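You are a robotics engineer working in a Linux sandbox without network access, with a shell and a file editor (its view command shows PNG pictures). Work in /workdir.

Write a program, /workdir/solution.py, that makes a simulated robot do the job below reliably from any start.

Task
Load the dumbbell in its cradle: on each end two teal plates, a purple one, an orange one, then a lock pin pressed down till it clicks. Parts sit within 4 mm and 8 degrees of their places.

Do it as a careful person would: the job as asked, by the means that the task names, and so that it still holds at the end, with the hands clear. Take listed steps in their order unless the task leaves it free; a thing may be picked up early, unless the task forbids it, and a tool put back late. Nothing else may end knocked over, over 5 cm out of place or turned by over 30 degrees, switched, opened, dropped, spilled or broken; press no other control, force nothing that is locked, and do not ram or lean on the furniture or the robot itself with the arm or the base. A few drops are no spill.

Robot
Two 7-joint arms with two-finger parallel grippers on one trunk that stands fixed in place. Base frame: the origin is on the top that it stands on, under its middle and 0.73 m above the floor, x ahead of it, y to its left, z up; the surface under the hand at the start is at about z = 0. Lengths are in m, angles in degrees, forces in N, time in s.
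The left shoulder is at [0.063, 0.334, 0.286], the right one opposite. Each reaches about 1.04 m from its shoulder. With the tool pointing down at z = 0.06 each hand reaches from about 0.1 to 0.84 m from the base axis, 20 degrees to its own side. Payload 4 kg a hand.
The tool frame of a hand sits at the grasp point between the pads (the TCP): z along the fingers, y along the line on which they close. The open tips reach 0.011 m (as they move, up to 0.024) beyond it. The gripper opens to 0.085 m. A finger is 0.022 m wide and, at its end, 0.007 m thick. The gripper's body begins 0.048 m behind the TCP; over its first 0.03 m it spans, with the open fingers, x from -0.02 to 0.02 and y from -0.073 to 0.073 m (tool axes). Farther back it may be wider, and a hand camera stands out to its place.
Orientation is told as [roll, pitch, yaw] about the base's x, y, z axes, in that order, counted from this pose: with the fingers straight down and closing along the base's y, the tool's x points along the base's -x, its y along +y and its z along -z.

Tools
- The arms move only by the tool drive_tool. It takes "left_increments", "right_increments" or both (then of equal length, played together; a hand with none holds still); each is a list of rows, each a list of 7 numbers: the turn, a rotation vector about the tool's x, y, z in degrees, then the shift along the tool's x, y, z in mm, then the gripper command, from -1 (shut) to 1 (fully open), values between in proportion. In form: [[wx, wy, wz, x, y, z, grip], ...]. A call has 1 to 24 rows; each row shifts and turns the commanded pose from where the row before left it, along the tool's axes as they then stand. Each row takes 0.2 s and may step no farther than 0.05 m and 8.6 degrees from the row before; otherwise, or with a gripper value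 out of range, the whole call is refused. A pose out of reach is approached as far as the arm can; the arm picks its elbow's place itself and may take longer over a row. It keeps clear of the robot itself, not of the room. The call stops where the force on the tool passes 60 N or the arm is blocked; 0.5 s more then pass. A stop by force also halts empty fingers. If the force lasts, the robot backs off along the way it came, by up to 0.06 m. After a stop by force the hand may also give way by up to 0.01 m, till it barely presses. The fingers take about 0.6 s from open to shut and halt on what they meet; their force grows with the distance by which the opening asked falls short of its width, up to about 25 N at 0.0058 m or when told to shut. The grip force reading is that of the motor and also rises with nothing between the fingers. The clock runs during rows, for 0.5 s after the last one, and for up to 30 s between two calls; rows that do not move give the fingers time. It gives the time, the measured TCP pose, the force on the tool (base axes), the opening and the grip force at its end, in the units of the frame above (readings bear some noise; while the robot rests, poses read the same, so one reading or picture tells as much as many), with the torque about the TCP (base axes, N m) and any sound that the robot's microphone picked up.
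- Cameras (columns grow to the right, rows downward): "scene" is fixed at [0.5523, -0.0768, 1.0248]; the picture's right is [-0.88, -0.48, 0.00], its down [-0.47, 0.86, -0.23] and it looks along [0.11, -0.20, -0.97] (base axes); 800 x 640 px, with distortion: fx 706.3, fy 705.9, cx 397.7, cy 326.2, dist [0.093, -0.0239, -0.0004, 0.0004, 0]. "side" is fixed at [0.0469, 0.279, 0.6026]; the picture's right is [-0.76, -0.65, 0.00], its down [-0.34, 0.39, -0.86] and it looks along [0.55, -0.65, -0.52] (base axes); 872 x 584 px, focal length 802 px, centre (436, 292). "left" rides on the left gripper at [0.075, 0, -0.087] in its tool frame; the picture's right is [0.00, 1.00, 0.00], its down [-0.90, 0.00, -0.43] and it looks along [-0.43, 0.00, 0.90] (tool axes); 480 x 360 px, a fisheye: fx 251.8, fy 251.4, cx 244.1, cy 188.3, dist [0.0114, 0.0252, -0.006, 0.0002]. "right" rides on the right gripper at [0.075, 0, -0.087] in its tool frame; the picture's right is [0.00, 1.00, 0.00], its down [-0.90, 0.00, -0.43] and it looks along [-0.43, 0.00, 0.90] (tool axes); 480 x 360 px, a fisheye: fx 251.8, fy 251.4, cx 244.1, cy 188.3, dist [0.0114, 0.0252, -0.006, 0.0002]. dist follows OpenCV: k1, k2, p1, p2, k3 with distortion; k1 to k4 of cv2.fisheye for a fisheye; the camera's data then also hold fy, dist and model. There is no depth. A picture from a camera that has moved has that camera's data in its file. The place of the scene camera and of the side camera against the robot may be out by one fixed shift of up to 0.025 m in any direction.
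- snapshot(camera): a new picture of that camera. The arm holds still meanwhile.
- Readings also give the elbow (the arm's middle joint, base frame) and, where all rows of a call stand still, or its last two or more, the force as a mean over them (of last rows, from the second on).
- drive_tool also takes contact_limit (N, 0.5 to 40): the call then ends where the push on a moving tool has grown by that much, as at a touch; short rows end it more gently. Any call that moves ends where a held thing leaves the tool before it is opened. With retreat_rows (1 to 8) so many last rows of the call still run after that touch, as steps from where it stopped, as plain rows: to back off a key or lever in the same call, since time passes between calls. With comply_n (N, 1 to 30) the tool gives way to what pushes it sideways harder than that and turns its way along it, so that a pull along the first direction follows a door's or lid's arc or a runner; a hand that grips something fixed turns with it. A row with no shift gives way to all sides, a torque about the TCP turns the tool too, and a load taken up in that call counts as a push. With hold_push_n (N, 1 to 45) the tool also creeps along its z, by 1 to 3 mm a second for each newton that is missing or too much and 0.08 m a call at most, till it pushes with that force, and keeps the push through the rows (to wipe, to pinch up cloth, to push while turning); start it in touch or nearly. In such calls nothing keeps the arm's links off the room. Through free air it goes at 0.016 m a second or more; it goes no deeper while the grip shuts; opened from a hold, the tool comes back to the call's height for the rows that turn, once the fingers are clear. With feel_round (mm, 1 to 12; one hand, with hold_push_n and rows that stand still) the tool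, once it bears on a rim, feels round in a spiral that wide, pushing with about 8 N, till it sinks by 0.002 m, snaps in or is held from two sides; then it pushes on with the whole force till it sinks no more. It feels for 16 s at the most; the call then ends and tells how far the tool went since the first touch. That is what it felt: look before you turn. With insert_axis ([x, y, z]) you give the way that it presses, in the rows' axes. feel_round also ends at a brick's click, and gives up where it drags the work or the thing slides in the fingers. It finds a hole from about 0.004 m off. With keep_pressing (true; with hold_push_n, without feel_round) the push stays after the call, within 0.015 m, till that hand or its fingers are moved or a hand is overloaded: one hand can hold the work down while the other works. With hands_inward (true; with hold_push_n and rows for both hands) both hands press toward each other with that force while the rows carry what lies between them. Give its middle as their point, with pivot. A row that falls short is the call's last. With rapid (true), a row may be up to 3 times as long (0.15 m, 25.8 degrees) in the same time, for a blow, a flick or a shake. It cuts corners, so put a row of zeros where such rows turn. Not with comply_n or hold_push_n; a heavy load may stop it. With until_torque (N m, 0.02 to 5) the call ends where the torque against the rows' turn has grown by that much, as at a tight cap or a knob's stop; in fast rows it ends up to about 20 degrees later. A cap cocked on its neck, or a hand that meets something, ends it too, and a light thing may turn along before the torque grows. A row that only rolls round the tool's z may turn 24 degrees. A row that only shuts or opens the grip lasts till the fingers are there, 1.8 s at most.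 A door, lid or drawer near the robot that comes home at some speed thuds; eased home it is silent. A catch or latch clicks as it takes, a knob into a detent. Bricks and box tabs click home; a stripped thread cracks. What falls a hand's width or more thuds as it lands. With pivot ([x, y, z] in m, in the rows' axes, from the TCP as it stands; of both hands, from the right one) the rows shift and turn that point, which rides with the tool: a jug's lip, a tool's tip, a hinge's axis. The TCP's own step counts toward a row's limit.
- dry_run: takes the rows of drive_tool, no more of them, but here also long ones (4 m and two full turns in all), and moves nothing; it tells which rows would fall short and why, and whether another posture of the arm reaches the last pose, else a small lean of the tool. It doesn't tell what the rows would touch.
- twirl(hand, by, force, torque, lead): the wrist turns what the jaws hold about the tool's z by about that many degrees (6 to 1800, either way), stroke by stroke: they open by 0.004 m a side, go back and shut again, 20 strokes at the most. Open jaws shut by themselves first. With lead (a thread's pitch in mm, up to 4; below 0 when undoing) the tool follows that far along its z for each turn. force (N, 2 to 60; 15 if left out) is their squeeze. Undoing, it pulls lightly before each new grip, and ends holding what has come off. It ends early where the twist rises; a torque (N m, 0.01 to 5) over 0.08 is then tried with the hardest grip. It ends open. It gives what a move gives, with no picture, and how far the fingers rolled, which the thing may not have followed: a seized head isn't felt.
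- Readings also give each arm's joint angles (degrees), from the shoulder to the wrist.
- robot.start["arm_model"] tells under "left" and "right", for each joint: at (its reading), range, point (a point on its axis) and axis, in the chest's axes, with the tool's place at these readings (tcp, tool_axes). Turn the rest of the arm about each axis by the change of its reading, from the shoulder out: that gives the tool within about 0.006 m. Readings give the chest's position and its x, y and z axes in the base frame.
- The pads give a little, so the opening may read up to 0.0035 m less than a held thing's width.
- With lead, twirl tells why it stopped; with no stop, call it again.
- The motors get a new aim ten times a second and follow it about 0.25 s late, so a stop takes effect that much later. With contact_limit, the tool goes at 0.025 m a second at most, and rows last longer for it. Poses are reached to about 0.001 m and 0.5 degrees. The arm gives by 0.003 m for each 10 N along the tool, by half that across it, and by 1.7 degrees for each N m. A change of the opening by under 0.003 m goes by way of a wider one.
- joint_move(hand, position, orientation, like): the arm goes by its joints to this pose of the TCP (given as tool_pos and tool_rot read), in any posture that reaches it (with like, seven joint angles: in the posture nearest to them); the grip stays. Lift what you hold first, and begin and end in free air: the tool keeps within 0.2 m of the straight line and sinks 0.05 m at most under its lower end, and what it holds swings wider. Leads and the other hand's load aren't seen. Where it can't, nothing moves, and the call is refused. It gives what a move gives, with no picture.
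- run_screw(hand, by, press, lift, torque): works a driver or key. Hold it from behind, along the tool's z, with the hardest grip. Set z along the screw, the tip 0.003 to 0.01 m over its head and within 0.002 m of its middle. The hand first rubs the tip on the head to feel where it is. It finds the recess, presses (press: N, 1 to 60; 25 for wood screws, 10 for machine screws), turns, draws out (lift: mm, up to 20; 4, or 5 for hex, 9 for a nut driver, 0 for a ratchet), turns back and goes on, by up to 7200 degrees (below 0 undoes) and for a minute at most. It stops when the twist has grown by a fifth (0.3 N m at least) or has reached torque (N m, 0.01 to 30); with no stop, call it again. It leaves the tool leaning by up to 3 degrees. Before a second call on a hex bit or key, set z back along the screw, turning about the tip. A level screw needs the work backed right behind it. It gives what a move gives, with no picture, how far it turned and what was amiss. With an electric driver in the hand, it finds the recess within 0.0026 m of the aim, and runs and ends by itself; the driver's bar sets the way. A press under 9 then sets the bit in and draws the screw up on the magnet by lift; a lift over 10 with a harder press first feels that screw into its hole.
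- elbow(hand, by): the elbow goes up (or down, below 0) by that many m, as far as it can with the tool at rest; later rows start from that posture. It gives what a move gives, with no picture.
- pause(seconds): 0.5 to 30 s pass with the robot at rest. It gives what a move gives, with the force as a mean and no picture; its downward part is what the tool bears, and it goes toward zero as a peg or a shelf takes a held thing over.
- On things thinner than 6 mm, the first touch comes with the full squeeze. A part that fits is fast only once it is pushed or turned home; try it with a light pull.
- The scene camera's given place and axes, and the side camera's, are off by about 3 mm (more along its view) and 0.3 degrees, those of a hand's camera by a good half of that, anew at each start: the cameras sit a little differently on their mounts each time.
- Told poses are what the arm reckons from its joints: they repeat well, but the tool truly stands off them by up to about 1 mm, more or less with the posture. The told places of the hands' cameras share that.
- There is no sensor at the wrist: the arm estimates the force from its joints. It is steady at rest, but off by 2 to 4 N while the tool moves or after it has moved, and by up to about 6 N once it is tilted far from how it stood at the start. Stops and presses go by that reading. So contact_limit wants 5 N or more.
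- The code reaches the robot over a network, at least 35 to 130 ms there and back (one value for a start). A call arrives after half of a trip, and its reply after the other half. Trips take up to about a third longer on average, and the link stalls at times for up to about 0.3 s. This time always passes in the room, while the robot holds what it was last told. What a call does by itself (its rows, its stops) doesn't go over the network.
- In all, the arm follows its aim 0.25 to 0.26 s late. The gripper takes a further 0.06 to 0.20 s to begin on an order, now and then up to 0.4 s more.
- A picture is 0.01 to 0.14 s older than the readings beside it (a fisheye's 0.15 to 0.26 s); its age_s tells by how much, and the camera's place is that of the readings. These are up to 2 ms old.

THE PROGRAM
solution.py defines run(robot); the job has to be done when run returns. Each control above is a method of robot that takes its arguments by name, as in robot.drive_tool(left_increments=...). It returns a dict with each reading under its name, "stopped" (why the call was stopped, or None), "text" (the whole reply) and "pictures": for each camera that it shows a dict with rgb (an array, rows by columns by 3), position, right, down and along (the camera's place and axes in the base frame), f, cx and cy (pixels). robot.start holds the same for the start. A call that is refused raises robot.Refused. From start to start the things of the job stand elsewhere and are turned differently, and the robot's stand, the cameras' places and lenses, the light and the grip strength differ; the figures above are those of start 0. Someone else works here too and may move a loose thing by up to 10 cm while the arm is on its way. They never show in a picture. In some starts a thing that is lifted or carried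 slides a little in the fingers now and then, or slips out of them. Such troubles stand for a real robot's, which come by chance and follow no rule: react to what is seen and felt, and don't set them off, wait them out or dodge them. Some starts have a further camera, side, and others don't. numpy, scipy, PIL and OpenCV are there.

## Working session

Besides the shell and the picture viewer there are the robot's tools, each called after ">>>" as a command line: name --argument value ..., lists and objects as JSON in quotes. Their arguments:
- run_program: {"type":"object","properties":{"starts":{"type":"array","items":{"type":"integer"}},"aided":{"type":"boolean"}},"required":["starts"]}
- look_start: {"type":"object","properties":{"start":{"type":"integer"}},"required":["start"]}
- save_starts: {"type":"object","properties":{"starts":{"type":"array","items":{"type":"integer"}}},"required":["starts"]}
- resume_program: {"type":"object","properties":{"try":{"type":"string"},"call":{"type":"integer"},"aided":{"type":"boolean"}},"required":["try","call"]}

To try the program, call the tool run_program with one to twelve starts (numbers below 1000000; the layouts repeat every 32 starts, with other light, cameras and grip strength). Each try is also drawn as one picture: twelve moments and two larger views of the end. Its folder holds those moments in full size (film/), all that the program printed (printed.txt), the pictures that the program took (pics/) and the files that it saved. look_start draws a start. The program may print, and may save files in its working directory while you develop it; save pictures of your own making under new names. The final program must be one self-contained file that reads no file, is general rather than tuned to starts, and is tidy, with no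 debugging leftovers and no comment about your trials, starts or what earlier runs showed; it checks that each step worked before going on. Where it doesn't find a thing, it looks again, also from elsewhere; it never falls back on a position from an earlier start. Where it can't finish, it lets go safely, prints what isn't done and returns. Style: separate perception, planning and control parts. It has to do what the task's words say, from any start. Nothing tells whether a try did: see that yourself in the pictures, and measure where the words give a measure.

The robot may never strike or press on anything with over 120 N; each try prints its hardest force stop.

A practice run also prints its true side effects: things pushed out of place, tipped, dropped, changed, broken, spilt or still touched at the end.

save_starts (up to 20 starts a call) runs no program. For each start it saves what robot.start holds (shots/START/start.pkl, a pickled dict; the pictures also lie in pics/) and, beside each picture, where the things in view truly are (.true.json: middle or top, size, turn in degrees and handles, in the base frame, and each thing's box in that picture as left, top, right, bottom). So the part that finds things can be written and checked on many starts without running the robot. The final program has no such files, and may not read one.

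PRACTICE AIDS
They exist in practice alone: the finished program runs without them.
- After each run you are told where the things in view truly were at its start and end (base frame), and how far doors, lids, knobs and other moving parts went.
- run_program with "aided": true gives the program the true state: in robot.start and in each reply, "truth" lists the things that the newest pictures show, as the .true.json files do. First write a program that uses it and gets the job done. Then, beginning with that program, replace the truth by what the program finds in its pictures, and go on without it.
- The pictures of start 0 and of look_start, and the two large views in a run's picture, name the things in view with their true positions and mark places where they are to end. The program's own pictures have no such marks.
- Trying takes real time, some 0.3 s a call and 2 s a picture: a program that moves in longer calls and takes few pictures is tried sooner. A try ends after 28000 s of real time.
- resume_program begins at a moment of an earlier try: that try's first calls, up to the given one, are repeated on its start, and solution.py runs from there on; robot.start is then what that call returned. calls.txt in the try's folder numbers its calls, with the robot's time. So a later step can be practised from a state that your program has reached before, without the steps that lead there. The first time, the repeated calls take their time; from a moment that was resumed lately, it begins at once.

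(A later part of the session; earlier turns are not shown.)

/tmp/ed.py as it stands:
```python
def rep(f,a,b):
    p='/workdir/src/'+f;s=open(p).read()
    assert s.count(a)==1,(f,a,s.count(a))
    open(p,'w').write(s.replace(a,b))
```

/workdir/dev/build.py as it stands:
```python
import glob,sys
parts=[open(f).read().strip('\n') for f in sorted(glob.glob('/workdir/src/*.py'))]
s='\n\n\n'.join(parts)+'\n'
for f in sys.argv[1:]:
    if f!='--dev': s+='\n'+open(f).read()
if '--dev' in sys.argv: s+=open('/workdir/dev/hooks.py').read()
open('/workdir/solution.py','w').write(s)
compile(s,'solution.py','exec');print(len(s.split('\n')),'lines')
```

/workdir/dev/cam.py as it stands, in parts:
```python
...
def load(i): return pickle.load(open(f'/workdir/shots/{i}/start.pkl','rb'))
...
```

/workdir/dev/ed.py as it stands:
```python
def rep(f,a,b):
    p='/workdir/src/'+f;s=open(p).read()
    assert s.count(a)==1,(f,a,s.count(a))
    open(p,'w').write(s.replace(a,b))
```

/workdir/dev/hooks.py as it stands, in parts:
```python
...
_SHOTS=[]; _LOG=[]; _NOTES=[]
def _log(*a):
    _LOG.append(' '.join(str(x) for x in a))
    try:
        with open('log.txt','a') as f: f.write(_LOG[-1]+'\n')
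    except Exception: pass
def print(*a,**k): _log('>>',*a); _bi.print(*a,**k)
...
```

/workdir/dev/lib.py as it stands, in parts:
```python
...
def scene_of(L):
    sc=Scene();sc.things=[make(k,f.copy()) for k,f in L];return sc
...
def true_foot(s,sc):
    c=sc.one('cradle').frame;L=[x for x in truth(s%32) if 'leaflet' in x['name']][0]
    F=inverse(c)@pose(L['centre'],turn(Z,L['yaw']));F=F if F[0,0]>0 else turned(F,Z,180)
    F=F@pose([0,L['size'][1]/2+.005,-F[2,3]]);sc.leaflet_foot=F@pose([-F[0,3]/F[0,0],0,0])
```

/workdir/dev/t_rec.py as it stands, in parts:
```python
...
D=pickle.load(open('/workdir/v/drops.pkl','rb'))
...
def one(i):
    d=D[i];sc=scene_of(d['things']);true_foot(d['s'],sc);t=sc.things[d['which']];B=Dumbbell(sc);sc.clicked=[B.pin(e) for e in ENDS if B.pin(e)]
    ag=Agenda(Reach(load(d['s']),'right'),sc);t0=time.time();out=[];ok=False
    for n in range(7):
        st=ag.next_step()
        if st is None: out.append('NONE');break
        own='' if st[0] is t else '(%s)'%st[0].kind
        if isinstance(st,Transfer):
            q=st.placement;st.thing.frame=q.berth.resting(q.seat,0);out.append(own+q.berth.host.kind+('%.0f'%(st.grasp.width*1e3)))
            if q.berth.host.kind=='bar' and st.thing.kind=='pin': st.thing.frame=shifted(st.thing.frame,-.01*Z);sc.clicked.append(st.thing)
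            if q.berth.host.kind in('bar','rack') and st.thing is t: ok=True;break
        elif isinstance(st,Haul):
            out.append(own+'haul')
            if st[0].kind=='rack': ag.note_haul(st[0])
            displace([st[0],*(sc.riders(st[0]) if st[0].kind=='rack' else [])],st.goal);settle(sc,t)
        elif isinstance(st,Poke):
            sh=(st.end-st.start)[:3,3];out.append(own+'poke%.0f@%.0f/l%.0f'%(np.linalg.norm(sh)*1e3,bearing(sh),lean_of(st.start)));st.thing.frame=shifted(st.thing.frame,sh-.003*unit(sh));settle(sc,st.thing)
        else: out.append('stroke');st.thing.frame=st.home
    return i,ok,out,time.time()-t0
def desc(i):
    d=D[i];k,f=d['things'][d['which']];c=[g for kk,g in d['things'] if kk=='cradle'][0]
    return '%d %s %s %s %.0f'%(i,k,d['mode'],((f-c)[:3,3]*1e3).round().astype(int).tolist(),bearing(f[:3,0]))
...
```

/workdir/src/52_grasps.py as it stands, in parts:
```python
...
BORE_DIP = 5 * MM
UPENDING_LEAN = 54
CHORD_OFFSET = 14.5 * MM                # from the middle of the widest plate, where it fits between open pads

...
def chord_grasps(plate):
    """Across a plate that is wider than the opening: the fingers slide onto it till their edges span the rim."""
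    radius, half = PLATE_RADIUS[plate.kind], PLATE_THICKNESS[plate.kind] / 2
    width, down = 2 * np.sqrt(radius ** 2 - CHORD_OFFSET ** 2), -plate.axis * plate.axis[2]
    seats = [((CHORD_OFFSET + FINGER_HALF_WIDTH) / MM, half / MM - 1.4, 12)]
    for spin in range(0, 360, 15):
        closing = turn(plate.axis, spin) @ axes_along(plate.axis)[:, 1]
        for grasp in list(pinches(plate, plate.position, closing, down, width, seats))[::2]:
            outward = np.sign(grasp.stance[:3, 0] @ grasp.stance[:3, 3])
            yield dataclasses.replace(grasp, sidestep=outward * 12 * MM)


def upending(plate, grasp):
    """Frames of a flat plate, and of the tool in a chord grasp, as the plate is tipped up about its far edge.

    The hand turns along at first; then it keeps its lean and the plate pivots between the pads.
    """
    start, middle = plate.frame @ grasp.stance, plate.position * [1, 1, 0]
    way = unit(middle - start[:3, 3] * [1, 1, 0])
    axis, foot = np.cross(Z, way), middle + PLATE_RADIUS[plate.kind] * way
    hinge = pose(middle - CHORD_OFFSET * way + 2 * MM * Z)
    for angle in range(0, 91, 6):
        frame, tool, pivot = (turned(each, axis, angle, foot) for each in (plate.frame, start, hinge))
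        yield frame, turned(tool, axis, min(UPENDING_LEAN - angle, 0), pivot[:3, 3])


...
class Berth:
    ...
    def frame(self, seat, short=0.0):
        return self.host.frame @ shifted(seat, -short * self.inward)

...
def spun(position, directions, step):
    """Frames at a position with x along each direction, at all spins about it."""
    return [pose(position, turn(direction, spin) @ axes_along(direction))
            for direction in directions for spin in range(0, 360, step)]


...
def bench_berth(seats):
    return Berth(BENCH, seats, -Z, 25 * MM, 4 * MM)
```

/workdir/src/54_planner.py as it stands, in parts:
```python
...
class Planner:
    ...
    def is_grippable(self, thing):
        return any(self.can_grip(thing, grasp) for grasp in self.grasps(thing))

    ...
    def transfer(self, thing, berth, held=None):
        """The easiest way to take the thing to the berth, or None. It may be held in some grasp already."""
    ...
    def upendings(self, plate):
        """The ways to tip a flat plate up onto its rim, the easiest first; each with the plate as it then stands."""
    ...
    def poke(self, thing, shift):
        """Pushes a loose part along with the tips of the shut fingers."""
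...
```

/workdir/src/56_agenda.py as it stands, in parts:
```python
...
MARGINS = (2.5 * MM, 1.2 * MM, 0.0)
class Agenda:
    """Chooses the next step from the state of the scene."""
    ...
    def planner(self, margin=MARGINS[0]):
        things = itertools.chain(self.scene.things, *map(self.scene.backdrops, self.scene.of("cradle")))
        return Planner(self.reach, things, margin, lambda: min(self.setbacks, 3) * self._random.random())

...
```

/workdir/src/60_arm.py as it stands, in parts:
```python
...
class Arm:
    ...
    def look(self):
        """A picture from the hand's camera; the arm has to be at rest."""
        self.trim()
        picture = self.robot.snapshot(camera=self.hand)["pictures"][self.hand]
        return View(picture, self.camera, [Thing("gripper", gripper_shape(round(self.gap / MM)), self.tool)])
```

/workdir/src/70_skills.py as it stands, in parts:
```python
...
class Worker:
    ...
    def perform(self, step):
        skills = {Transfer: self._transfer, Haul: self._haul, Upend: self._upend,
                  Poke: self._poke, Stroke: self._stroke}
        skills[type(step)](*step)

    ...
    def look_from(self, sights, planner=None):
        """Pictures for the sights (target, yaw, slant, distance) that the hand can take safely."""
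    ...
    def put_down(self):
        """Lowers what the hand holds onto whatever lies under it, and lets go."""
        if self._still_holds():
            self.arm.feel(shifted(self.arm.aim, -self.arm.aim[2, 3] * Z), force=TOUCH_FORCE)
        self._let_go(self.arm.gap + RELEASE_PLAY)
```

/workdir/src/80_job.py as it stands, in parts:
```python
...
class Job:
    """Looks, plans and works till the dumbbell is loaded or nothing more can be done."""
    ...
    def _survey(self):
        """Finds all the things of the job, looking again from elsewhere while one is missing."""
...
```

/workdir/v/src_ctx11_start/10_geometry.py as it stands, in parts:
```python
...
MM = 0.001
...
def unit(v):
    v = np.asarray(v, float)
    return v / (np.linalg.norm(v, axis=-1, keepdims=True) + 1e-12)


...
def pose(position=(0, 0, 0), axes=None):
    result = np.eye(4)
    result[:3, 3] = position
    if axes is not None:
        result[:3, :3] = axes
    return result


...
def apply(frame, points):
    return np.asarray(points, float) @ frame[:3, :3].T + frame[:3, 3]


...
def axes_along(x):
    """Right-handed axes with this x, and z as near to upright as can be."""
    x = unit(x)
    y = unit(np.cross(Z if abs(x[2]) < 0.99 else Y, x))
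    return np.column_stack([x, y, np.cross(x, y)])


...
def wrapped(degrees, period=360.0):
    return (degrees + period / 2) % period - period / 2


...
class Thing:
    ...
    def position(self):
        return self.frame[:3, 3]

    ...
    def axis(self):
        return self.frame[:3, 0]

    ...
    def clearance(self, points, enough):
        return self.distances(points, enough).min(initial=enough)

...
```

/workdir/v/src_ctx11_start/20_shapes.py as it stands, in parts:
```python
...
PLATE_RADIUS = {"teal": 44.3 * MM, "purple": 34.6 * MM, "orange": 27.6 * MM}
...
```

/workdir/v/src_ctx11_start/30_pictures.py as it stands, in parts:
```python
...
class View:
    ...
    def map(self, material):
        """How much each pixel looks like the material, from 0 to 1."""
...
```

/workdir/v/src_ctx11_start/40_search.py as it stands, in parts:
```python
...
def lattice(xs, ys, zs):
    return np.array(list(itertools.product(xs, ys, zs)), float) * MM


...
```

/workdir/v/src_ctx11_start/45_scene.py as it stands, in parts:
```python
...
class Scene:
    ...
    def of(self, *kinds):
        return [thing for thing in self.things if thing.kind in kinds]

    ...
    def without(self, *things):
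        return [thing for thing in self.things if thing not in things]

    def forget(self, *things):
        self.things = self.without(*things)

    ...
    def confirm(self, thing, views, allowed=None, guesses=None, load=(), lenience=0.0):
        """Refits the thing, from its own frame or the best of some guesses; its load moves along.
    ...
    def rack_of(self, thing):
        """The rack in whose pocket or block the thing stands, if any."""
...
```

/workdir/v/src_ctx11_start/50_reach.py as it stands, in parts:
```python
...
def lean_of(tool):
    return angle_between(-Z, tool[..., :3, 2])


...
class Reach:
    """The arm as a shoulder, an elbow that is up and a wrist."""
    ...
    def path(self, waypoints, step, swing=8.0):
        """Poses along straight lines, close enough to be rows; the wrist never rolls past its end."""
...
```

```bash
cd /workdir; export OMP_NUM_THREADS=1 OPENBLAS_NUM_THREADS=1; cat > /tmp/e.py <<'E'
exec(open('/workdir/dev/ed.py').read())
rep('52_grasps.py','UPENDING_LEAN = 54\n','UPENDING_LEAN = 24\nCHORD_HEIGHT = 4.5 * MM\n')
rep('52_grasps.py','half / MM - 1.4, 12)]\n    for spin in range(0, 360, 15):','(half - CHORD_HEIGHT) / MM, 12)]\n    for spin in range(0, 360, 15):')
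rep('52_grasps.py','CHORD_OFFSET * way + 2 * MM * Z','CHORD_OFFSET * way + CHORD_HEIGHT * Z')
rep('52_grasps.py','''    axis, foot = np.cross(Z, way), middle + PLATE_RADIUS[plate.kind] * way
''','''    axis, foot = np.cross(Z, way), middle + (PLATE_RADIUS[plate.kind] - 0.5 * MM) * way
''')
E
python3 /tmp/e.py; cat > /tmp/t.py <<'E'
exec(open('/workdir/dev/t_rec.py').read().split("if __name__")[0])
for i in map(int,open('/tmp/I.txt').read().split()[:18]):
    d=D[i];sc=scene_of(d['things']);true_foot(d['s'],sc);t=sc.things[d['which']];o=[]
    for UPENDING_LEAN in (0,24,42):
        R=Reach(load(d['s']),'right');ag=Agenda(R,sc);P=ag.planner(.0012);t0=time.time()
        W=list(P.upendings(t));o.append(len(W))
    print(desc(i),lies_flat(t),P.is_grippable(t),o,'%.0fs'%(time.time()-t0),flush=True)
E
timeout 300 python3 /tmp/t.py
```

```text
3 teal flat [-182, 50, 6] 0 True True [22, 15, 7] 1s
59 teal flat [191, 10, 6] 0 True True [16, 8, 5] 0s
64 teal flat [236, -1, 6] 0 True False [0, 0, 0] 0s
96 teal flat [-192, 98, 6] 0 True True [10, 2, 2] 0s
113 teal flat [-165, 36, 6] 0 True True [0, 0, 0] 0s
121 teal flat [-164, 35, 6] 0 True True [0, 0, 0] 0s
141 teal flat [-197, 38, 6] 0 True True [6, 1, 0] 0s
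150 teal flat [153, 73, 6] 0 True True [16, 10, 2] 0s
163 teal flat [-145, 54, 6] 0 True True [0, 0, 0] 0s
167 teal flat [171, 17, 6] 0 True True [0, 0, 0] 0s
171 teal flat [-169, 66, 6] 0 True True [9, 3, 2] 0s
178 teal flat [-159, -48, 6] 0 True True [0, 0, 0] 0s
197 teal flat [178, -95, 6] 0 True True [0, 0, 0] 0s
206 teal flat [-196, 109, 6] 0 True True [6, 1, 1] 0s
240 teal flat [-166, 102, 6] 0 True True [30, 9, 5] 1s
273 teal flat [-132, 118, 6] 0 True True [28, 13, 7] 1s
274 teal flat [-157, 50, 6] 0 True True [0, 0, 0] 0s
295 teal flat [-141, 69, 6] 0 True True [5, 1, 0] 0s
```

```bash
cd /workdir; export OMP_NUM_THREADS=1 OPENBLAS_NUM_THREADS=1; cat > dev/x_flat.py <<'E'
# ---- experiment: chord pinch on a flat teal plate ----
def _is_start(robot,starts):
    import pickle
    return any(np.allclose(pickle.load(open('/workdir/shots/%d/start.pkl'%s,'rb'))['right_joint angles'],robot.start['right_joint angles'],atol=.3) for s in starts)
def _locate(job,plate,where):
    for yaw in (200,270,120):
        if not job.worker.look_from([(where*[1,1,0],yaw,10,0.3)]): continue
        T=[x for x in _SHOTS[-1]['truth'] if x['name']=='large weight plate' and x['centre'][2]<.048]
        if T: break
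    x=min(T,key=lambda x:np.linalg.norm(x['centre']-where));flat=abs(wrapped(x['tilt'],180))<5
    if flat: plate.frame=pose(x['centre'],axes_along(Z))
    else:
        plate.frame=pose(x['centre'],plate.frame[:3,:3])
        if abs(plate.axis[2])>.1 or not job.scene.confirm(plate,[job.arm.look()]):
            job.scene.forget(plate);job._survey();plate=min(job.scene.of('teal'),key=lambda p:np.linalg.norm(p.position-x['centre']))
    if plate not in job.scene.things: job.scene.things.append(plate)
    _log('LOCATED',_mm(x['centre']),x['tilt'])
    return plate,flat
_work_real=Job._work
def _work_x(self):
    global UPENDING_LEAN,CHORD_HEIGHT
    if not _is_start(self.robot,XSTARTS): return _work_real(self)
    self._survey();w,ag,sc,arm=self.worker,self.agenda,self.scene,self.arm;c=sc.one('cradle')
    if arm.reply['time_s']>560: ag.setbacks=99;return
    plate=min(sc.of('teal'),key=lambda p:(sc.rack_of(p) is not None,p.position[0]>c.position[0],-p.position[0]))
    spots=apply(c.frame,lattice(range(-270,-219,10),range(0,101,10),[44.3]))
    def room(s): return min(o.clearance(s[None],.1) for o in sc.without(plate))+min(s[0]-.33,0)
    spot=max(spots,key=room);_log('SPOT',_mm(spot),room(spot))
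    def first(f): return next(filter(None,(f(ag.planner(m)) for m in MARGINS)),None)
    k=int(np.random.default_rng().integers(6));flat=lies_flat(plate)
    V=[(0,4.5),(24,1.5),(48,4.5),(0,1.5),(24,4.5),(48,1.5)]
    for trial in range(14):
        if arm.reply['time_s']>600: break
        if not flat:
            if np.linalg.norm((plate.position-spot)[:2])>.07: w.perform(first(lambda p:p.transfer(plate,bench_berth(spun(spot,[X,-X,Y,-Y],15)))))
            way=unit(plate.axis*[1,1,0]);way*=np.sign(way@(spot-plate.position)+1e-6)
            step=first(lambda p:p.poke(plate,.03*way));w.perform(step);sc.things.append(plate)
            plate,flat=_locate(self,plate,plate.position+.045*way)
            if not flat: _log('TRIAL not flat');continue
        UPENDING_LEAN,h=V[(k+trial)%6];CHORD_HEIGHT=h*MM
        if trial==3:
            CHORD_HEIGHT=1.5*MM;name='carry';step=first(lambda p:p.transfer(plate,bench_berth(spun(spot*[1,1,0]+.00575*Z,[Z,-Z],15))))
        else:
            name='lean %d h %.1f'%(UPENDING_LEAN,h);step=first(lambda p:next(p.upendings(plate),[None])[0])
        if step is None: _log('TRIAL',name,'noplan');continue
        try:
            w.perform(step);r='ok'
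            flat=lies_flat(plate)
        except Trouble as t:
            r='FAIL '+str(t)[:60];w.put_down();plate,flat=_locate(self,plate,plate.position)
        _log('TRIAL',name,r,'flat' if flat else 'up')
    ag.setbacks=99
Job._work=_work_x
XSTARTS=(1,2,4,10,12,13,16)
E
python3 dev/build.py --dev dev/x_flat.py; python3 - <<'E'
import pickle,numpy as np
Q={s:pickle.load(open('shots/%d/start.pkl'%s,'rb'))['right_joint angles'] for s in (1,2,4,10,12,13,16,5,8,17,18,29)}
print(Q)
E
cat > /tmp/t.py <<'E'
exec(open('/workdir/dev/t_rec.py').read().split("if __name__")[0])
d=D[240];sc=scene_of(d['things']);true_foot(d['s'],sc);t=sc.things[d['which']]
R=Reach(load(d['s']),'right');ag=Agenda(R,sc);P=ag.planner()
for UPENDING_LEAN in (0,48):
  u,s=next(P.upendings(t));F,T=zip(*upending(t,u.grasp))
  print(u.grasp.width,u.grasp.sidestep,t.position,s.position,s.axis)
  for a in T[::5]: print(a[:3,3].round(4),lean_of(a).round(1))
  print(len(R.path(T,.005,3)))
print(bool(P.poke(s,.03*s.axis)),bool(P.poke(s,-.03*s.axis)))
print(one(240),one(273))
E
timeout 300 python3 /tmp/t.py
```

```text
2725 lines
{1: [11.3, 22.2, 46.3, 90.8, -16.5, 74.1, -142.6], 2: [-8.7, 2.2, 20.5, 95.7, -0.7, 82.2, -150.5], 4: [-2.3, 30.9, 39.4, 76.1, -19.3, 79.6, -139.0], 10: [27.4, 21.7, 60.6, 98.2, -19.9, 71.9, -142.3], 12: [2.7, 13.0, 36.7, 97.4, -8.1, 72.3, -144.2], 13: [3.4, 11.0, 34.2, 100.5, -6.5, 70.5, -147.5], 16: [22.3, 15.6, 54.4, 91.8, -12.9, 79.2, -146.5], 5: [1.4, 5.7, 28.9, 94.3, -2.8, 80.7, -152.2], 8: [26.8, 25.7, 64.7, 85.0, -23.1, 83.9, -142.0], 17: [22.4, 13.7, 54.0, 89.2, -11.2, 82.8, -147.7], 18: [-5.3, 24.5, 40.8, 77.2, -15.8, 83.9, -134.9], 29: [12.6, 17.5, 47.4, 91.9, -13.2, 76.3, -143.5]}
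0.0837195317712659 0.012 [ 0.37361234 -0.362456    0.00595   ] [ 0.36073609 -0.41051081  0.0438    ] [-2.58819045e-01 -9.65925826e-01  1.57074354e-12]
[ 0.3802 -0.3378  0.0162] 0.0
[ 0.3776 -0.3475  0.0448] 0.0
[ 0.3717 -0.3697  0.0645] 0.0
[ 0.364  -0.3985  0.07  ] 0.0
30
0.0837195317712659 -0.012 [ 0.37361234 -0.362456    0.00595   ] [ 0.37361234 -0.312706    0.0438    ] [3.14127809e-12 1.00000000e+00 1.57091007e-12]
[ 0.3736 -0.388   0.0162] 0.0
[ 0.3736 -0.3705  0.0487] 30.0
[ 0.3736 -0.3425  0.0688] 48.0
[ 0.3736 -0.3128  0.0743] 48.0
31
True TrueTraceback (most recent call last):
  File "/tmp/t.py", line 10, in <module>
    print(one(240),one(273))
          ~~~^^^^^
  File "<string>", line 27, in one
AttributeError: 'Upend' object has no attribute 'home'
```

```bash
cd /workdir; export OMP_NUM_THREADS=1 OPENBLAS_NUM_THREADS=1; python3 - <<'E'
s=open('dev/t_rec.py').read()
s=s.replace("        elif isinstance(st,Poke):","        elif isinstance(st,Upend): out.append(own+'upend');st.thing.frame=list(upending(st.thing,st.grasp))[-1][0]\n        elif isinstance(st,Poke):")
open('dev/t_rec.py','w').write(s)
E
timeout 200 python3 dev/t_rec.py 240 273 3 96
```

```text
240 teal flat [-166, 102, 6] 0 OK upend bar12 [1s]
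273 teal flat [-132, 118, 6] 0 OK upend bar12 [1s]
3 teal flat [-182, 50, 6] 0 OK upend bar12 [0s]
96 teal flat [-192, 98, 6] 0 OK upend bar12 [0s]
{'flat': 4} fail {'flat': 0} time 2
[('upend bar', 4)]
```

>>> run_program --starts '[1,2,4,10,12,13,16,5,8,17,18,29]' --aided true

```text
start 1: the program ran to its end; ended at 126 s after 69 calls; force stops 0; side effects: none; picture: runs/021_start1/film.png
truly, at the start (base frame, m): dumbbell bar middle [0.482, -0.365, 0.032], turned 177.0 degrees; large weight plate middle [0.261, -0.264, 0.054], turned -89.0 degrees; large weight plate middle [0.351, -0.262, 0.054], turned -89.0 degrees; medium weight plate middle [0.306, -0.263, 0.044], turned -89.0 degrees; small weight plate middle [0.216, -0.265, 0.037], turned -89.0 degrees; large weight plate middle [0.667, -0.267, 0.054], turned -87.0 degrees; large weight plate middle [0.801, -0.26, 0.054], turned -87.0 degrees; medium weight plate middle [0.712, -0.265, 0.044], turned -87.0 degrees; small weight plate middle [0.756, -0.262, 0.037], turned -87.0 degrees; lock pin middle [0.476, -0.209, 0.021], turned -13.0 degrees; lock pin middle [0.596, -0.237, 0.021], turned 38.0 degrees; bar rest middle [0.482, -0.365, 0.019], turned 177.0 degrees; dumbbell leaflet middle [0.419, -0.76, 0.133], turned 180.0 degrees; plate rack middle [0.306, -0.263, 0.019], turned -179.0 degrees; plate rack middle [0.712, -0.265, 0.019], turned -177.0 degrees
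truly, at the end (base frame, m): dumbbell bar middle [0.482, -0.365, 0.032], turned 177.0 degrees; large weight plate middle [0.261, -0.264, 0.054], turned -89.0 degrees; large weight plate middle [0.294, -0.414, 0.006], turned -170.0 degrees; medium weight plate middle [0.306, -0.263, 0.044], turned -89.0 degrees; small weight plate middle [0.216, -0.265, 0.037], turned -89.0 degrees; large weight plate middle [0.667, -0.267, 0.054], turned -87.0 degrees; large weight plate middle [0.801, -0.26, 0.054], turned -87.0 degrees; medium weight plate middle [0.712, -0.265, 0.044], turned -87.0 degrees; small weight plate middle [0.756, -0.262, 0.037], turned -87.0 degrees; lock pin middle [0.476, -0.209, 0.021], turned -13.0 degrees; lock pin middle [0.596, -0.237, 0.021], turned 38.0 degrees; plate rack middle [0.306, -0.263, 0.019], turned -179.0 degrees; bar rest middle [0.482, -0.365, 0.019], turned 177.0 degrees
Not done: the bar is not seated in the cradle; the near end lacks plates (teal, teal, purple, orange); the near end is not locked; the far end lacks plates (teal, teal, purple, orange); the far end is not locked.
real 183 s, cpu 21 s

start 2: the program ran to its end; ended at 333 s after 185 calls; force stops 2, the hardest at 60 N; side effects: none; picture: runs/021_start2/film.png
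truly, at the start (base frame, m): dumbbell bar middle [0.548, -0.402, 0.031], turned 80.0 degrees; large weight plate middle [0.322, -0.262, 0.054], turned -95.0 degrees; large weight plate middle [0.411, -0.269, 0.054], turned -95.0 degrees; medium weight plate middle [0.366, -0.266, 0.044], turned -95.0 degrees; small weight plate middle [0.277, -0.258, 0.037], turned -95.0 degrees; large weight plate middle [0.672, -0.254, 0.054], turned -94.0 degrees; large weight plate middle [0.807, -0.263, 0.054], turned -94.0 degrees; medium weight plate middle [0.717, -0.257, 0.044], turned -94.0 degrees; small weight plate middle [0.762, -0.26, 0.037], turned -94.0 degrees; lock pin middle [0.439, -0.366, 0.021], turned -5.0 degrees; lock pin middle [0.742, -0.334, 0.021], turned 12.0 degrees; dumbbell leaflet middle [0.455, -0.708, 0.133], turned -177.0 degrees; plate rack middle [0.366, -0.266, 0.019], turned 175.0 degrees; bar rest middle [0.54, -0.355, 0.019], turned 180.0 degrees
truly, at the end (base frame, m): dumbbell bar middle [0.548, -0.402, 0.031], turned 80.0 degrees; large weight plate middle [0.322, -0.262, 0.054], turned -95.0 degrees; large weight plate middle [0.381, -0.344, 0.006], turned 170.0 degrees; medium weight plate middle [0.366, -0.266, 0.044], turned -95.0 degrees; small weight plate middle [0.277, -0.258, 0.037], turned -95.0 degrees; large weight plate middle [0.672, -0.254, 0.054], turned -94.0 degrees; large weight plate middle [0.807, -0.263, 0.054], turned -94.0 degrees; medium weight plate middle [0.717, -0.257, 0.044], turned -94.0 degrees; small weight plate middle [0.762, -0.26, 0.037], turned -94.0 degrees; lock pin middle [0.439, -0.366, 0.021], turned -5.0 degrees; lock pin middle [0.742, -0.334, 0.021], turned 12.0 degrees; plate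 rack middle [0.366, -0.266, 0.019], turned 175.0 degrees; bar rest middle [0.54, -0.355, 0.019], turned 180.0 degrees
Not done: the bar is not seated in the cradle; the near end lacks plates (teal, teal, purple, orange); the near end is not locked; the far end lacks plates (teal, teal, purple, orange); the far end is not locked.
real 375 s, cpu 19 s

start 4: the program ran to its end; ended at 197 s after 111 calls; force stops 3, the hardest at 60 N; side effects: none; picture: runs/021_start4/film.png
truly, at the start (base frame, m): dumbbell bar middle [0.531, -0.326, 0.031], turned 85.0 degrees; large weight plate middle [0.297, -0.251, 0.054], turned -94.0 degrees; large weight plate middle [0.387, -0.257, 0.054], turned -94.0 degrees; medium weight plate middle [0.342, -0.254, 0.044], turned -94.0 degrees; small weight plate middle [0.252, -0.247, 0.037], turned -94.0 degrees; large weight plate middle [0.693, -0.281, 0.054], turned -101.0 degrees; large weight plate middle [0.825, -0.308, 0.054], turned -101.0 degrees; medium weight plate middle [0.737, -0.29, 0.044], turned -101.0 degrees; small weight plate middle [0.781, -0.299, 0.037], turned -101.0 degrees; lock pin middle [0.45, -0.157, 0.021], turned -130.0 degrees; lock pin middle [0.623, -0.18, 0.021], turned 176.0 degrees; dumbbell leaflet middle [0.436, -0.676, 0.133], turned -171.0 degrees; bar rest middle [0.54, -0.305, 0.019], turned 180.0 degrees; plate rack middle [0.737, -0.29, 0.019], turned 169.0 degrees; plate rack middle [0.342, -0.254, 0.019], turned 176.0 degrees
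truly, at the end (base frame, m): dumbbell bar middle [0.531, -0.326, 0.031], turned 85.0 degrees; large weight plate middle [0.297, -0.251, 0.054], turned -94.0 degrees; large weight plate middle [0.314, -0.406, 0.006], turned -140.0 degrees; medium weight plate middle [0.342, -0.254, 0.044], turned -94.0 degrees; small weight plate middle [0.252, -0.247, 0.037], turned -94.0 degrees; large weight plate middle [0.693, -0.281, 0.054], turned -101.0 degrees; large weight plate middle [0.825, -0.308, 0.054], turned -101.0 degrees; medium weight plate middle [0.737, -0.29, 0.044], turned -101.0 degrees; small weight plate middle [0.781, -0.299, 0.037], turned -101.0 degrees; lock pin middle [0.45, -0.157, 0.021], turned -130.0 degrees; lock pin middle [0.623, -0.18, 0.021], turned 176.0 degrees; plate rack middle [0.342, -0.254, 0.019], turned 176.0 degrees; bar rest middle [0.54, -0.305, 0.019], turned 180.0 degrees; dumbbell leaflet middle [0.436, -0.676, 0.133], turned -171.0 degrees
Not done: the bar is not seated in the cradle; the near end lacks plates (teal, teal, purple, orange); the near end is not locked; the far end lacks plates (teal, teal, purple, orange); the far end is not locked.
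real 288 s, cpu 22 s

start 10: the program ran to its end; ended at 150 s after 83 calls; force stops 2, the hardest at 60 N; side effects: none; picture: runs/021_start10/film.png
truly, at the start (base frame, m): dumbbell bar middle [0.538, -0.314, 0.032], turned 178.0 degrees; large weight plate middle [0.331, -0.207, 0.054], turned -91.0 degrees; large weight plate middle [0.421, -0.209, 0.054], turned -91.0 degrees; medium weight plate middle [0.376, -0.208, 0.044], turned -91.0 degrees; small weight plate middle [0.286, -0.207, 0.037], turned -91.0 degrees; large weight plate middle [0.695, -0.239, 0.054], turned -90.0 degrees; large weight plate middle [0.83, -0.238, 0.054], turned -90.0 degrees; medium weight plate middle [0.74, -0.239, 0.044], turned -90.0 degrees; small weight plate middle [0.785, -0.239, 0.037], turned -90.0 degrees; lock pin middle [0.439, -0.378, 0.021], turned 112.0 degrees; lock pin middle [0.724, -0.166, 0.021], turned 71.0 degrees; dumbbell leaflet middle [0.492, -0.655, 0.133], turned 173.0 degrees; bar rest middle [0.538, -0.314, 0.019], turned 178.0 degrees; plate rack middle [0.376, -0.208, 0.019], turned 179.0 degrees; plate rack middle [0.74, -0.239, 0.019], turned -180.0 degrees
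truly, at the end (base frame, m): dumbbell bar middle [0.538, -0.314, 0.032], turned 178.0 degrees; large weight plate middle [0.331, -0.207, 0.054], turned -91.0 degrees; large weight plate middle [0.285, -0.49, 0.006], turned -174.0 degrees; medium weight plate middle [0.376, -0.208, 0.044], turned -91.0 degrees; small weight plate middle [0.286, -0.207, 0.037], turned -91.0 degrees; large weight plate middle [0.695, -0.239, 0.054], turned -90.0 degrees; large weight plate middle [0.83, -0.238, 0.054], turned -90.0 degrees; medium weight plate middle [0.74, -0.239, 0.044], turned -90.0 degrees; small weight plate middle [0.785, -0.239, 0.037], turned -90.0 degrees; lock pin middle [0.439, -0.378, 0.021], turned 112.0 degrees; lock pin middle [0.724, -0.166, 0.021], turned 71.0 degrees; plate rack middle [0.376, -0.208, 0.019], turned 179.0 degrees; bar rest middle [0.538, -0.314, 0.019], turned 178.0 degrees; dumbbell leaflet middle [0.492, -0.655, 0.133], turned 173.0 degrees
Not done: the bar is not seated in the cradle; the near end lacks plates (teal, teal, purple, orange); the near end is not locked; the far end lacks plates (teal, teal, purple, orange); the far end is not locked.
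real 224 s, cpu 20 s

start 12: the program ran to its end; ended at 118 s after 68 calls; force stops 1, the hardest at 60 N; side effects: none; picture: runs/021_start12/film.png
truly, at the start (base frame, m): dumbbell bar middle [0.578, -0.33, 0.032], turned 180.0 degrees; large weight plate middle [0.272, -0.222, 0.054], turned -94.0 degrees; large weight plate middle [0.362, -0.227, 0.054], turned -94.0 degrees; medium weight plate middle [0.317, -0.225, 0.044], turned -94.0 degrees; small weight plate middle [0.227, -0.219, 0.037], turned -94.0 degrees; large weight plate middle [0.71, -0.211, 0.054], turned -91.0 degrees; large weight plate middle [0.845, -0.214, 0.054], turned -91.0 degrees; medium weight plate middle [0.755, -0.212, 0.044], turned -91.0 degrees; small weight plate middle [0.8, -0.213, 0.037], turned -91.0 degrees; lock pin middle [0.509, -0.235, 0.009], turned 174.0 degrees; lock pin middle [0.657, -0.153, 0.021], turned -112.0 degrees; dumbbell leaflet middle [0.476, -0.615, 0.133], turned -175.0 degrees; bar rest middle [0.578, -0.33, 0.019], turned 180.0 degrees; plate rack middle [0.317, -0.225, 0.019], turned 176.0 degrees; plate rack middle [0.755, -0.212, 0.019], turned 179.0 degrees
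truly, at the end (base frame, m): dumbbell bar middle [0.578, -0.33, 0.032], turned 180.0 degrees; large weight plate middle [0.272, -0.222, 0.054], turned -94.0 degrees; large weight plate middle [0.299, -0.323, 0.006], turned 152.0 degrees; medium weight plate middle [0.317, -0.225, 0.044], turned -94.0 degrees; small weight plate middle [0.227, -0.219, 0.037], turned -94.0 degrees; large weight plate middle [0.71, -0.211, 0.054], turned -91.0 degrees; large weight plate middle [0.845, -0.214, 0.054], turned -91.0 degrees; medium weight plate middle [0.755, -0.212, 0.044], turned -91.0 degrees; small weight plate middle [0.8, -0.213, 0.037], turned -91.0 degrees; lock pin middle [0.509, -0.235, 0.009], turned 174.0 degrees; lock pin middle [0.657, -0.153, 0.021], turned -112.0 degrees; plate rack middle [0.317, -0.225, 0.019], turned 176.0 degrees; dumbbell leaflet middle [0.476, -0.615, 0.133], turned -175.0 degrees; bar rest middle [0.578, -0.33, 0.019], turned 180.0 degrees
Not done: the bar is not seated in the cradle; the near end lacks plates (teal, teal, purple, orange); the near end is not locked; the far end lacks plates (teal, teal, purple, orange); the far end is not locked.
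real 207 s, cpu 18 s

start 13: the program ran to its end; ended at 124 s after 71 calls; force stops 0; side effects: none; picture: runs/021_start13/film.png
truly, at the start (base frame, m): dumbbell bar middle [0.542, -0.353, 0.031], turned -82.0 degrees; large weight plate middle [0.301, -0.246, 0.054], turned -104.0 degrees; large weight plate middle [0.388, -0.268, 0.054], turned -104.0 degrees; medium weight plate middle [0.344, -0.257, 0.044], turned -104.0 degrees; small weight plate middle [0.257, -0.235, 0.037], turned -104.0 degrees; large weight plate middle [0.701, -0.19, 0.054], turned -91.0 degrees; large weight plate middle [0.836, -0.192, 0.054], turned -91.0 degrees; medium weight plate middle [0.746, -0.191, 0.044], turned -91.0 degrees; small weight plate middle [0.791, -0.191, 0.037], turned -91.0 degrees; lock pin middle [0.477, -0.169, 0.021], turned -136.0 degrees; lock pin middle [0.722, -0.31, 0.021], turned -124.0 degrees; dumbbell leaflet middle [0.511, -0.605, 0.133], turned 176.0 degrees; bar rest middle [0.54, -0.305, 0.019], turned 180.0 degrees; plate rack middle [0.344, -0.257, 0.019], turned 166.0 degrees
truly, at the end (base frame, m): dumbbell bar middle [0.542, -0.353, 0.031], turned -82.0 degrees; large weight plate middle [0.301, -0.246, 0.054], turned -104.0 degrees; large weight plate middle [0.3, -0.475, 0.006], turned -153.0 degrees; medium weight plate middle [0.344, -0.257, 0.044], turned -104.0 degrees; small weight plate middle [0.257, -0.235, 0.037], turned -104.0 degrees; large weight plate middle [0.701, -0.19, 0.054], turned -91.0 degrees; large weight plate middle [0.836, -0.192, 0.054], turned -91.0 degrees; medium weight plate middle [0.746, -0.191, 0.044], turned -91.0 degrees; small weight plate middle [0.791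, -0.191, 0.037], turned -91.0 degrees; lock pin middle [0.477, -0.169, 0.021], turned -136.0 degrees; lock pin middle [0.722, -0.31, 0.021], turned -124.0 degrees; plate rack middle [0.344, -0.257, 0.019], turned 166.0 degrees; bar rest middle [0.54, -0.305, 0.019], turned 180.0 degrees; dumbbell leaflet middle [0.516, -0.627, 0.133], turned -179.0 degrees
Not done: the bar is not seated in the cradle; the near end lacks plates (teal, teal, purple, orange); the near end is not locked; the far end lacks plates (teal, teal, purple, orange); the far end is not locked.
real 179 s, cpu 19 s

start 16: the program ran to its end; ended at 138 s after 78 calls; force stops 0; side effects: none; picture: runs/021_start16/film.png
truly, at the start (base frame, m): dumbbell bar middle [0.622, -0.333, 0.02], turned -178.0 degrees; large weight plate middle [0.288, -0.239, 0.054], turned -73.0 degrees; large weight plate middle [0.374, -0.212, 0.054], turned -73.0 degrees; medium weight plate middle [0.331, -0.225, 0.044], turned -73.0 degrees; small weight plate middle [0.245, -0.252, 0.037], turned -73.0 degrees; large weight plate middle [0.695, -0.225, 0.054], turned -90.0 degrees; large weight plate middle [0.83, -0.225, 0.054], turned -90.0 degrees; medium weight plate middle [0.74, -0.225, 0.044], turned -90.0 degrees; small weight plate middle [0.785, -0.225, 0.037], turned -90.0 degrees; lock pin middle [0.469, -0.217, 0.009], turned -174.0 degrees; lock pin middle [0.711, -0.155, 0.021], turned 157.0 degrees; dumbbell leaflet middle [0.446, -0.621, 0.133], turned -178.0 degrees; bar rest middle [0.533, -0.284, 0.019], turned 180.0 degrees; plate rack middle [0.331, -0.225, 0.019], turned -163.0 degrees; plate rack middle [0.74, -0.225, 0.019], turned 180.0 degrees
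truly, at the end (base frame, m): dumbbell bar middle [0.622, -0.333, 0.02], turned -178.0 degrees; large weight plate middle [0.288, -0.239, 0.054], turned -73.0 degrees; large weight plate middle [0.299, -0.34, 0.006], turned 157.0 degrees; medium weight plate middle [0.331, -0.225, 0.044], turned -73.0 degrees; small weight plate middle [0.245, -0.252, 0.037], turned -73.0 degrees; large weight plate middle [0.695, -0.225, 0.054], turned -90.0 degrees; large weight plate middle [0.83, -0.225, 0.054], turned -90.0 degrees; medium weight plate middle [0.74, -0.225, 0.044], turned -90.0 degrees; small weight plate middle [0.785, -0.225, 0.037], turned -90.0 degrees; lock pin middle [0.469, -0.217, 0.009], turned -174.0 degrees; lock pin middle [0.711, -0.155, 0.021], turned 157.0 degrees; plate rack middle [0.33, -0.225, 0.019], turned -163.0 degrees; dumbbell leaflet middle [0.446, -0.621, 0.133], turned -178.0 degrees; bar rest middle [0.533, -0.284, 0.019], turned 180.0 degrees
Not done: the bar is not seated in the cradle; the near end lacks plates (teal, teal, purple, orange); the near end is not locked; the far end lacks plates (teal, teal, purple, orange); the far end is not locked.
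real 228 s, cpu 19 s

start 5: the program ran to its end; ended at 747 s after 437 calls; force stops 0; side effects: none; picture: runs/021_start5/film.png
truly, at the start (base frame, m): dumbbell bar middle [0.715, -0.368, 0.021], turned -166.0 degrees; large weight plate middle [0.283, -0.267, 0.054], turned -84.0 degrees; large weight plate middle [0.373, -0.258, 0.054], turned -84.0 degrees; medium weight plate middle [0.328, -0.263, 0.044], turned -84.0 degrees; small weight plate middle [0.238, -0.272, 0.037], turned -84.0 degrees; large weight plate middle [0.658, -0.211, 0.054], turned -93.0 degrees; large weight plate middle [0.792, -0.218, 0.054], turned -93.0 degrees; medium weight plate middle [0.702, -0.213, 0.044], turned -93.0 degrees; small weight plate middle [0.747, -0.216, 0.037], turned -93.0 degrees; lock pin middle [0.427, -0.37, 0.021], turned 171.0 degrees; lock pin middle [0.619, -0.289, 0.021], turned -103.0 degrees; dumbbell leaflet middle [0.431, -0.653, 0.133], turned 179.0 degrees; plate rack middle [0.328, -0.263, 0.019], turned -174.0 degrees; bar rest middle [0.54, -0.305, 0.019], turned 180.0 degrees
truly, at the end (base frame, m): dumbbell bar middle [0.538, -0.415, 0.059], turned 180.0 degrees; large weight plate middle [0.467, -0.415, 0.058], turned -90.0 degrees; large weight plate middle [0.479, -0.415, 0.058], turned -90.0 degrees; medium weight plate middle [0.456, -0.415, 0.058], turned -90.0 degrees; small weight plate middle [0.447, -0.415, 0.058], turned -90.0 degrees; large weight plate middle [0.598, -0.415, 0.058], turned -90.0 degrees; large weight plate middle [0.61, -0.415, 0.058], turned -90.0 degrees; medium weight plate middle [0.62, -0.415, 0.058], turned -90.0 degrees; small weight plate middle [0.63, -0.415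, 0.058], turned 90.0 degrees; lock pin middle [0.644, -0.415, 0.064], turned 112.0 degrees; lock pin middle [0.433, -0.415, 0.064], turned 152.0 degrees; plate rack middle [0.328, -0.263, 0.019], turned -174.0 degrees; dumbbell leaflet middle [0.431, -0.653, 0.133], turned 179.0 degrees; bar rest middle [0.54, -0.305, 0.019], turned 180.0 degrees
Setback: the right arm was stopped: stopped in row 12 (right hand): the held thing left the tool; the commanded pose is now the measured one.
Setback: the right arm was stopped: stopped in row 6 (right hand): the held thing left the tool; the commanded pose is now the measured one.
The dumbbell is loaded and locked.
real 1009 s, cpu 47 s

start 8: the program ran to its end; ended at 741 s after 431 calls; force stops 0; side effects: none; picture: runs/021_start8/film.png
truly, at the start (base frame, m): dumbbell bar middle [0.64, -0.305, 0.032], turned 180.0 degrees; large weight plate middle [0.438, -0.193, 0.054], turned -90.0 degrees; large weight plate middle [0.528, -0.194, 0.054], turned -90.0 degrees; medium weight plate middle [0.483, -0.194, 0.044], turned -90.0 degrees; small weight plate middle [0.393, -0.193, 0.037], turned -90.0 degrees; large weight plate middle [0.718, -0.219, 0.054], turned -93.0 degrees; large weight plate middle [0.853, -0.227, 0.054], turned -93.0 degrees; medium weight plate middle [0.763, -0.222, 0.044], turned -93.0 degrees; small weight plate middle [0.808, -0.224, 0.037], turned -93.0 degrees; lock pin middle [0.531, -0.361, 0.021], turned -98.0 degrees; lock pin middle [0.64, -0.251, 0.021], turned -1.0 degrees; dumbbell leaflet middle [0.581, -0.619, 0.133], turned 163.0 degrees; plate rack middle [0.483, -0.193, 0.019], turned 180.0 degrees; bar rest middle [0.64, -0.305, 0.019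], turned 180.0 degrees; plate rack middle [0.763, -0.222, 0.019], turned 177.0 degrees
truly, at the end (base frame, m): dumbbell bar middle [0.639, -0.415, 0.059], turned 180.0 degrees; large weight plate middle [0.568, -0.415, 0.058], turned -90.0 degrees; large weight plate middle [0.58, -0.415, 0.058], turned 90.0 degrees; medium weight plate middle [0.557, -0.415, 0.058], turned -90.0 degrees; small weight plate middle [0.548, -0.415, 0.058], turned 90.0 degrees; large weight plate middle [0.699, -0.415, 0.058], turned -90.0 degrees; large weight plate middle [0.711, -0.415, 0.058], turned 90.0 degrees; medium weight plate middle [0.721, -0.415, 0.058], turned -90.0 degrees; small weight plate middle [0.73, -0.415, 0.058], turned 90.0 degrees; lock pin middle [0.745, -0.415, 0.064], turned -158.0 degrees; lock pin middle [0.534, -0.415, 0.065], turned -62.0 degrees; plate rack middle [0.483, -0.194, 0.019], turned 180.0 degrees
Setback: the teal plate slipped out of the fingers.
Setback: the purple plate is not in the fingers as it should be.
The dumbbell is loaded and locked.
real 1017 s, cpu 50 s

start 17: the program ran to its end; ended at 1416 s after 851 calls; force stops 0; side effects: db pin r on the floor; picture: runs/021_start17/film.png
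truly, at the start (base frame, m): dumbbell bar middle [0.545, -0.269, 0.025], turned -95.0 degrees; large weight plate middle [0.301, -0.233, 0.054], turned -94.0 degrees; large weight plate middle [0.391, -0.24, 0.054], turned -94.0 degrees; medium weight plate middle [0.346, -0.236, 0.044], turned -94.0 degrees; small weight plate middle [0.257, -0.229, 0.037], turned -94.0 degrees; large weight plate middle [0.707, -0.241, 0.054], turned -72.0 degrees; large weight plate middle [0.835, -0.199, 0.054], turned -72.0 degrees; medium weight plate middle [0.75, -0.227, 0.044], turned -72.0 degrees; small weight plate middle [0.792, -0.213, 0.037], turned -72.0 degrees; lock pin middle [0.392, -0.341, 0.021], turned -137.0 degrees; lock pin middle [0.621, -0.391, 0.021], turned -129.0 degrees; dumbbell leaflet middle [0.531, -0.644, 0.133], turned 179.0 degrees; bar rest middle [0.538, -0.305, 0.019], turned -179.0 degrees; plate rack middle [0.346, -0.236, 0.019], turned 176.0 degrees
truly, at the end (base frame, m): dumbbell bar middle [0.539, -0.415, 0.059], turned 180.0 degrees; large weight plate middle [0.468, -0.415, 0.058], turned -90.0 degrees; large weight plate middle [0.479, -0.415, 0.058], turned -90.0 degrees; medium weight plate middle [0.457, -0.415, 0.058], turned -90.0 degrees; small weight plate middle [0.448, -0.415, 0.058], turned -91.0 degrees; large weight plate middle [0.599, -0.415, 0.058], turned -90.0 degrees; large weight plate middle [0.61, -0.415, 0.058], turned -90.0 degrees; medium weight plate middle [0.621, -0.415, 0.058], turned -90.0 degrees; small weight plate middle [0.63, -0.415, 0.058], turned -90.0 degrees; lock pin middle [0.434, -0.415, 0.064], turned -121.0 degrees; lock pin middle [-0.253, -0.73, -0.721], turned -1.0 degrees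; plate rack middle [0.346, -0.236, 0.019], turned 176.0 degrees; bar rest middle [0.538, -0.305, 0.019], turned -179.0 degrees
Setback: the pin is not where it should be.
Setback: the fingers met something on their way down.
Setback: the pin is not in the fingers as it should be.
Setback: the pin is not where it should be.
Setback: the pin is not where it should be.
Setback: the fingers did not close on the pin.
Not done: the far end is not locked.
real 1802 s, cpu 139 s

start 18: the program ran to its end; ended at 1628 s after 762 calls; force stops 1, the hardest at 60 N; side effects: none; picture: runs/021_start18/film.png
truly, at the start (base frame, m): dumbbell bar middle [0.531, -0.395, 0.029], turned -83.0 degrees; large weight plate middle [0.28, -0.277, 0.054], turned -75.0 degrees; large weight plate middle [0.367, -0.253, 0.054], turned -75.0 degrees; medium weight plate middle [0.323, -0.265, 0.044], turned -75.0 degrees; small weight plate middle [0.236, -0.289, 0.037], turned -75.0 degrees; large weight plate middle [0.682, -0.227, 0.054], turned -92.0 degrees; large weight plate middle [0.817, -0.232, 0.054], turned -92.0 degrees; medium weight plate middle [0.727, -0.228, 0.044], turned -92.0 degrees; small weight plate middle [0.772, -0.23, 0.037], turned -92.0 degrees; lock pin middle [0.458, -0.272, 0.021], turned -136.0 degrees; lock pin middle [0.71, -0.361, 0.021], turned 82.0 degrees; dumbbell leaflet middle [0.432, -0.688, 0.133], turned 180.0 degrees; bar rest middle [0.54, -0.305, 0.019], turned 180.0 degrees; plate rack middle [0.727, -0.228, 0.019], turned 178.0 degrees; plate rack middle [0.323, -0.265, 0.019], turned -165.0 degrees
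truly, at the end (base frame, m): 
Setback: the teal plate slipped out of the fingers.
Setback: the fingers did not close on the teal plate.
Setback: the right arm fell short by 8 mm and 0 degrees.
Setback: the fingers did not close on the teal plate.
Setback: the right arm was stopped: stopped in row 6 (right hand): the held thing left the tool; the commanded pose is now the measured one.
Setback: the fingers did not close on the teal plate.
Setback: the fingers did not close on the teal plate.
Setback: the right arm was stopped: stopped in row 2 (right hand): the held thing left the tool; the commanded pose is now the measured one.
Setback: the fingers did not close on the teal plate.
Setback: the fingers did not close on the teal plate.
Setback: the fingers did not close on the teal plate.
Setback: the fingers did not close on the teal plate.
Setback: the teal plate did not come up.
Setback: the fingers did not close on the teal plate.
Setback: the fingers did not close on the teal plate.
Setback: the fingers did not close on the teal plate.
Not done: the near end lacks plates (purple, orange); the near end is not locked; the far end lacks plates (teal, purple, orange); the far end is not locked; a rack is not back in its place.
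real 2978 s, cpu 1361 s

start 29: the program ran to its end; ended at 659 s after 385 calls; force stops 0; side effects: none; picture: runs/021_start29/film.png
truly, at the start (base frame, m): dumbbell bar middle [0.54, -0.305, 0.032], turned 180.0 degrees; large weight plate middle [0.271, -0.212, 0.054], turned -90.0 degrees; large weight plate middle [0.361, -0.212, 0.054], turned -90.0 degrees; medium weight plate middle [0.316, -0.212, 0.044], turned -90.0 degrees; small weight plate middle [0.226, -0.212, 0.037], turned -90.0 degrees; large weight plate middle [0.667, -0.213, 0.054], turned -96.0 degrees; large weight plate middle [0.801, -0.226, 0.054], turned -96.0 degrees; medium weight plate middle [0.712, -0.217, 0.044], turned -96.0 degrees; small weight plate middle [0.756, -0.221, 0.037], turned -96.0 degrees; lock pin middle [0.377, -0.305, 0.021], turned -109.0 degrees; lock pin middle [0.651, -0.362, 0.021], turned 131.0 degrees; dumbbell leaflet middle [0.492, -0.644, 0.133], turned -173.0 degrees; bar rest middle [0.54, -0.305, 0.019], turned 180.0 degrees; plate rack middle [0.712, -0.217, 0.019], turned 174.0 degrees; plate rack middle [0.316, -0.212, 0.019], turned 180.0 degrees
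truly, at the end (base frame, m): dumbbell bar middle [0.54, -0.415, 0.059], turned 180.0 degrees; large weight plate middle [0.469, -0.415, 0.058], turned -90.0 degrees; large weight plate middle [0.481, -0.415, 0.058], turned -90.0 degrees; medium weight plate middle [0.458, -0.415, 0.058], turned -90.0 degrees; small weight plate middle [0.449, -0.415, 0.058], turned -90.0 degrees; large weight plate middle [0.6, -0.415, 0.058], turned -90.0 degrees; large weight plate middle [0.612, -0.415, 0.058], turned -90.0 degrees; medium weight plate middle [0.622, -0.415, 0.058], turned -90.0 degrees; small weight plate middle [0.631, -0.415, 0.058], turned -90.0 degrees; lock pin middle [0.435, -0.415, 0.064], turned -139.0 degrees; lock pin middle [0.646, -0.415, 0.064], turned 15.0 degrees; plate rack middle [0.317, -0.212, 0.019], turned -180.0 degrees; bar rest middle [0.54, -0.305, 0.019], turned 180.0 degrees; dumbbell leaflet middle [0.492, -0.644, 0.133], turned -173.0 degrees
Setback: the right arm was stopped: stopped in row 6 (right hand): the held thing left the tool; the commanded pose is now the measured one.
The dumbbell is loaded and locked.
real 913 s, cpu 36 s
```

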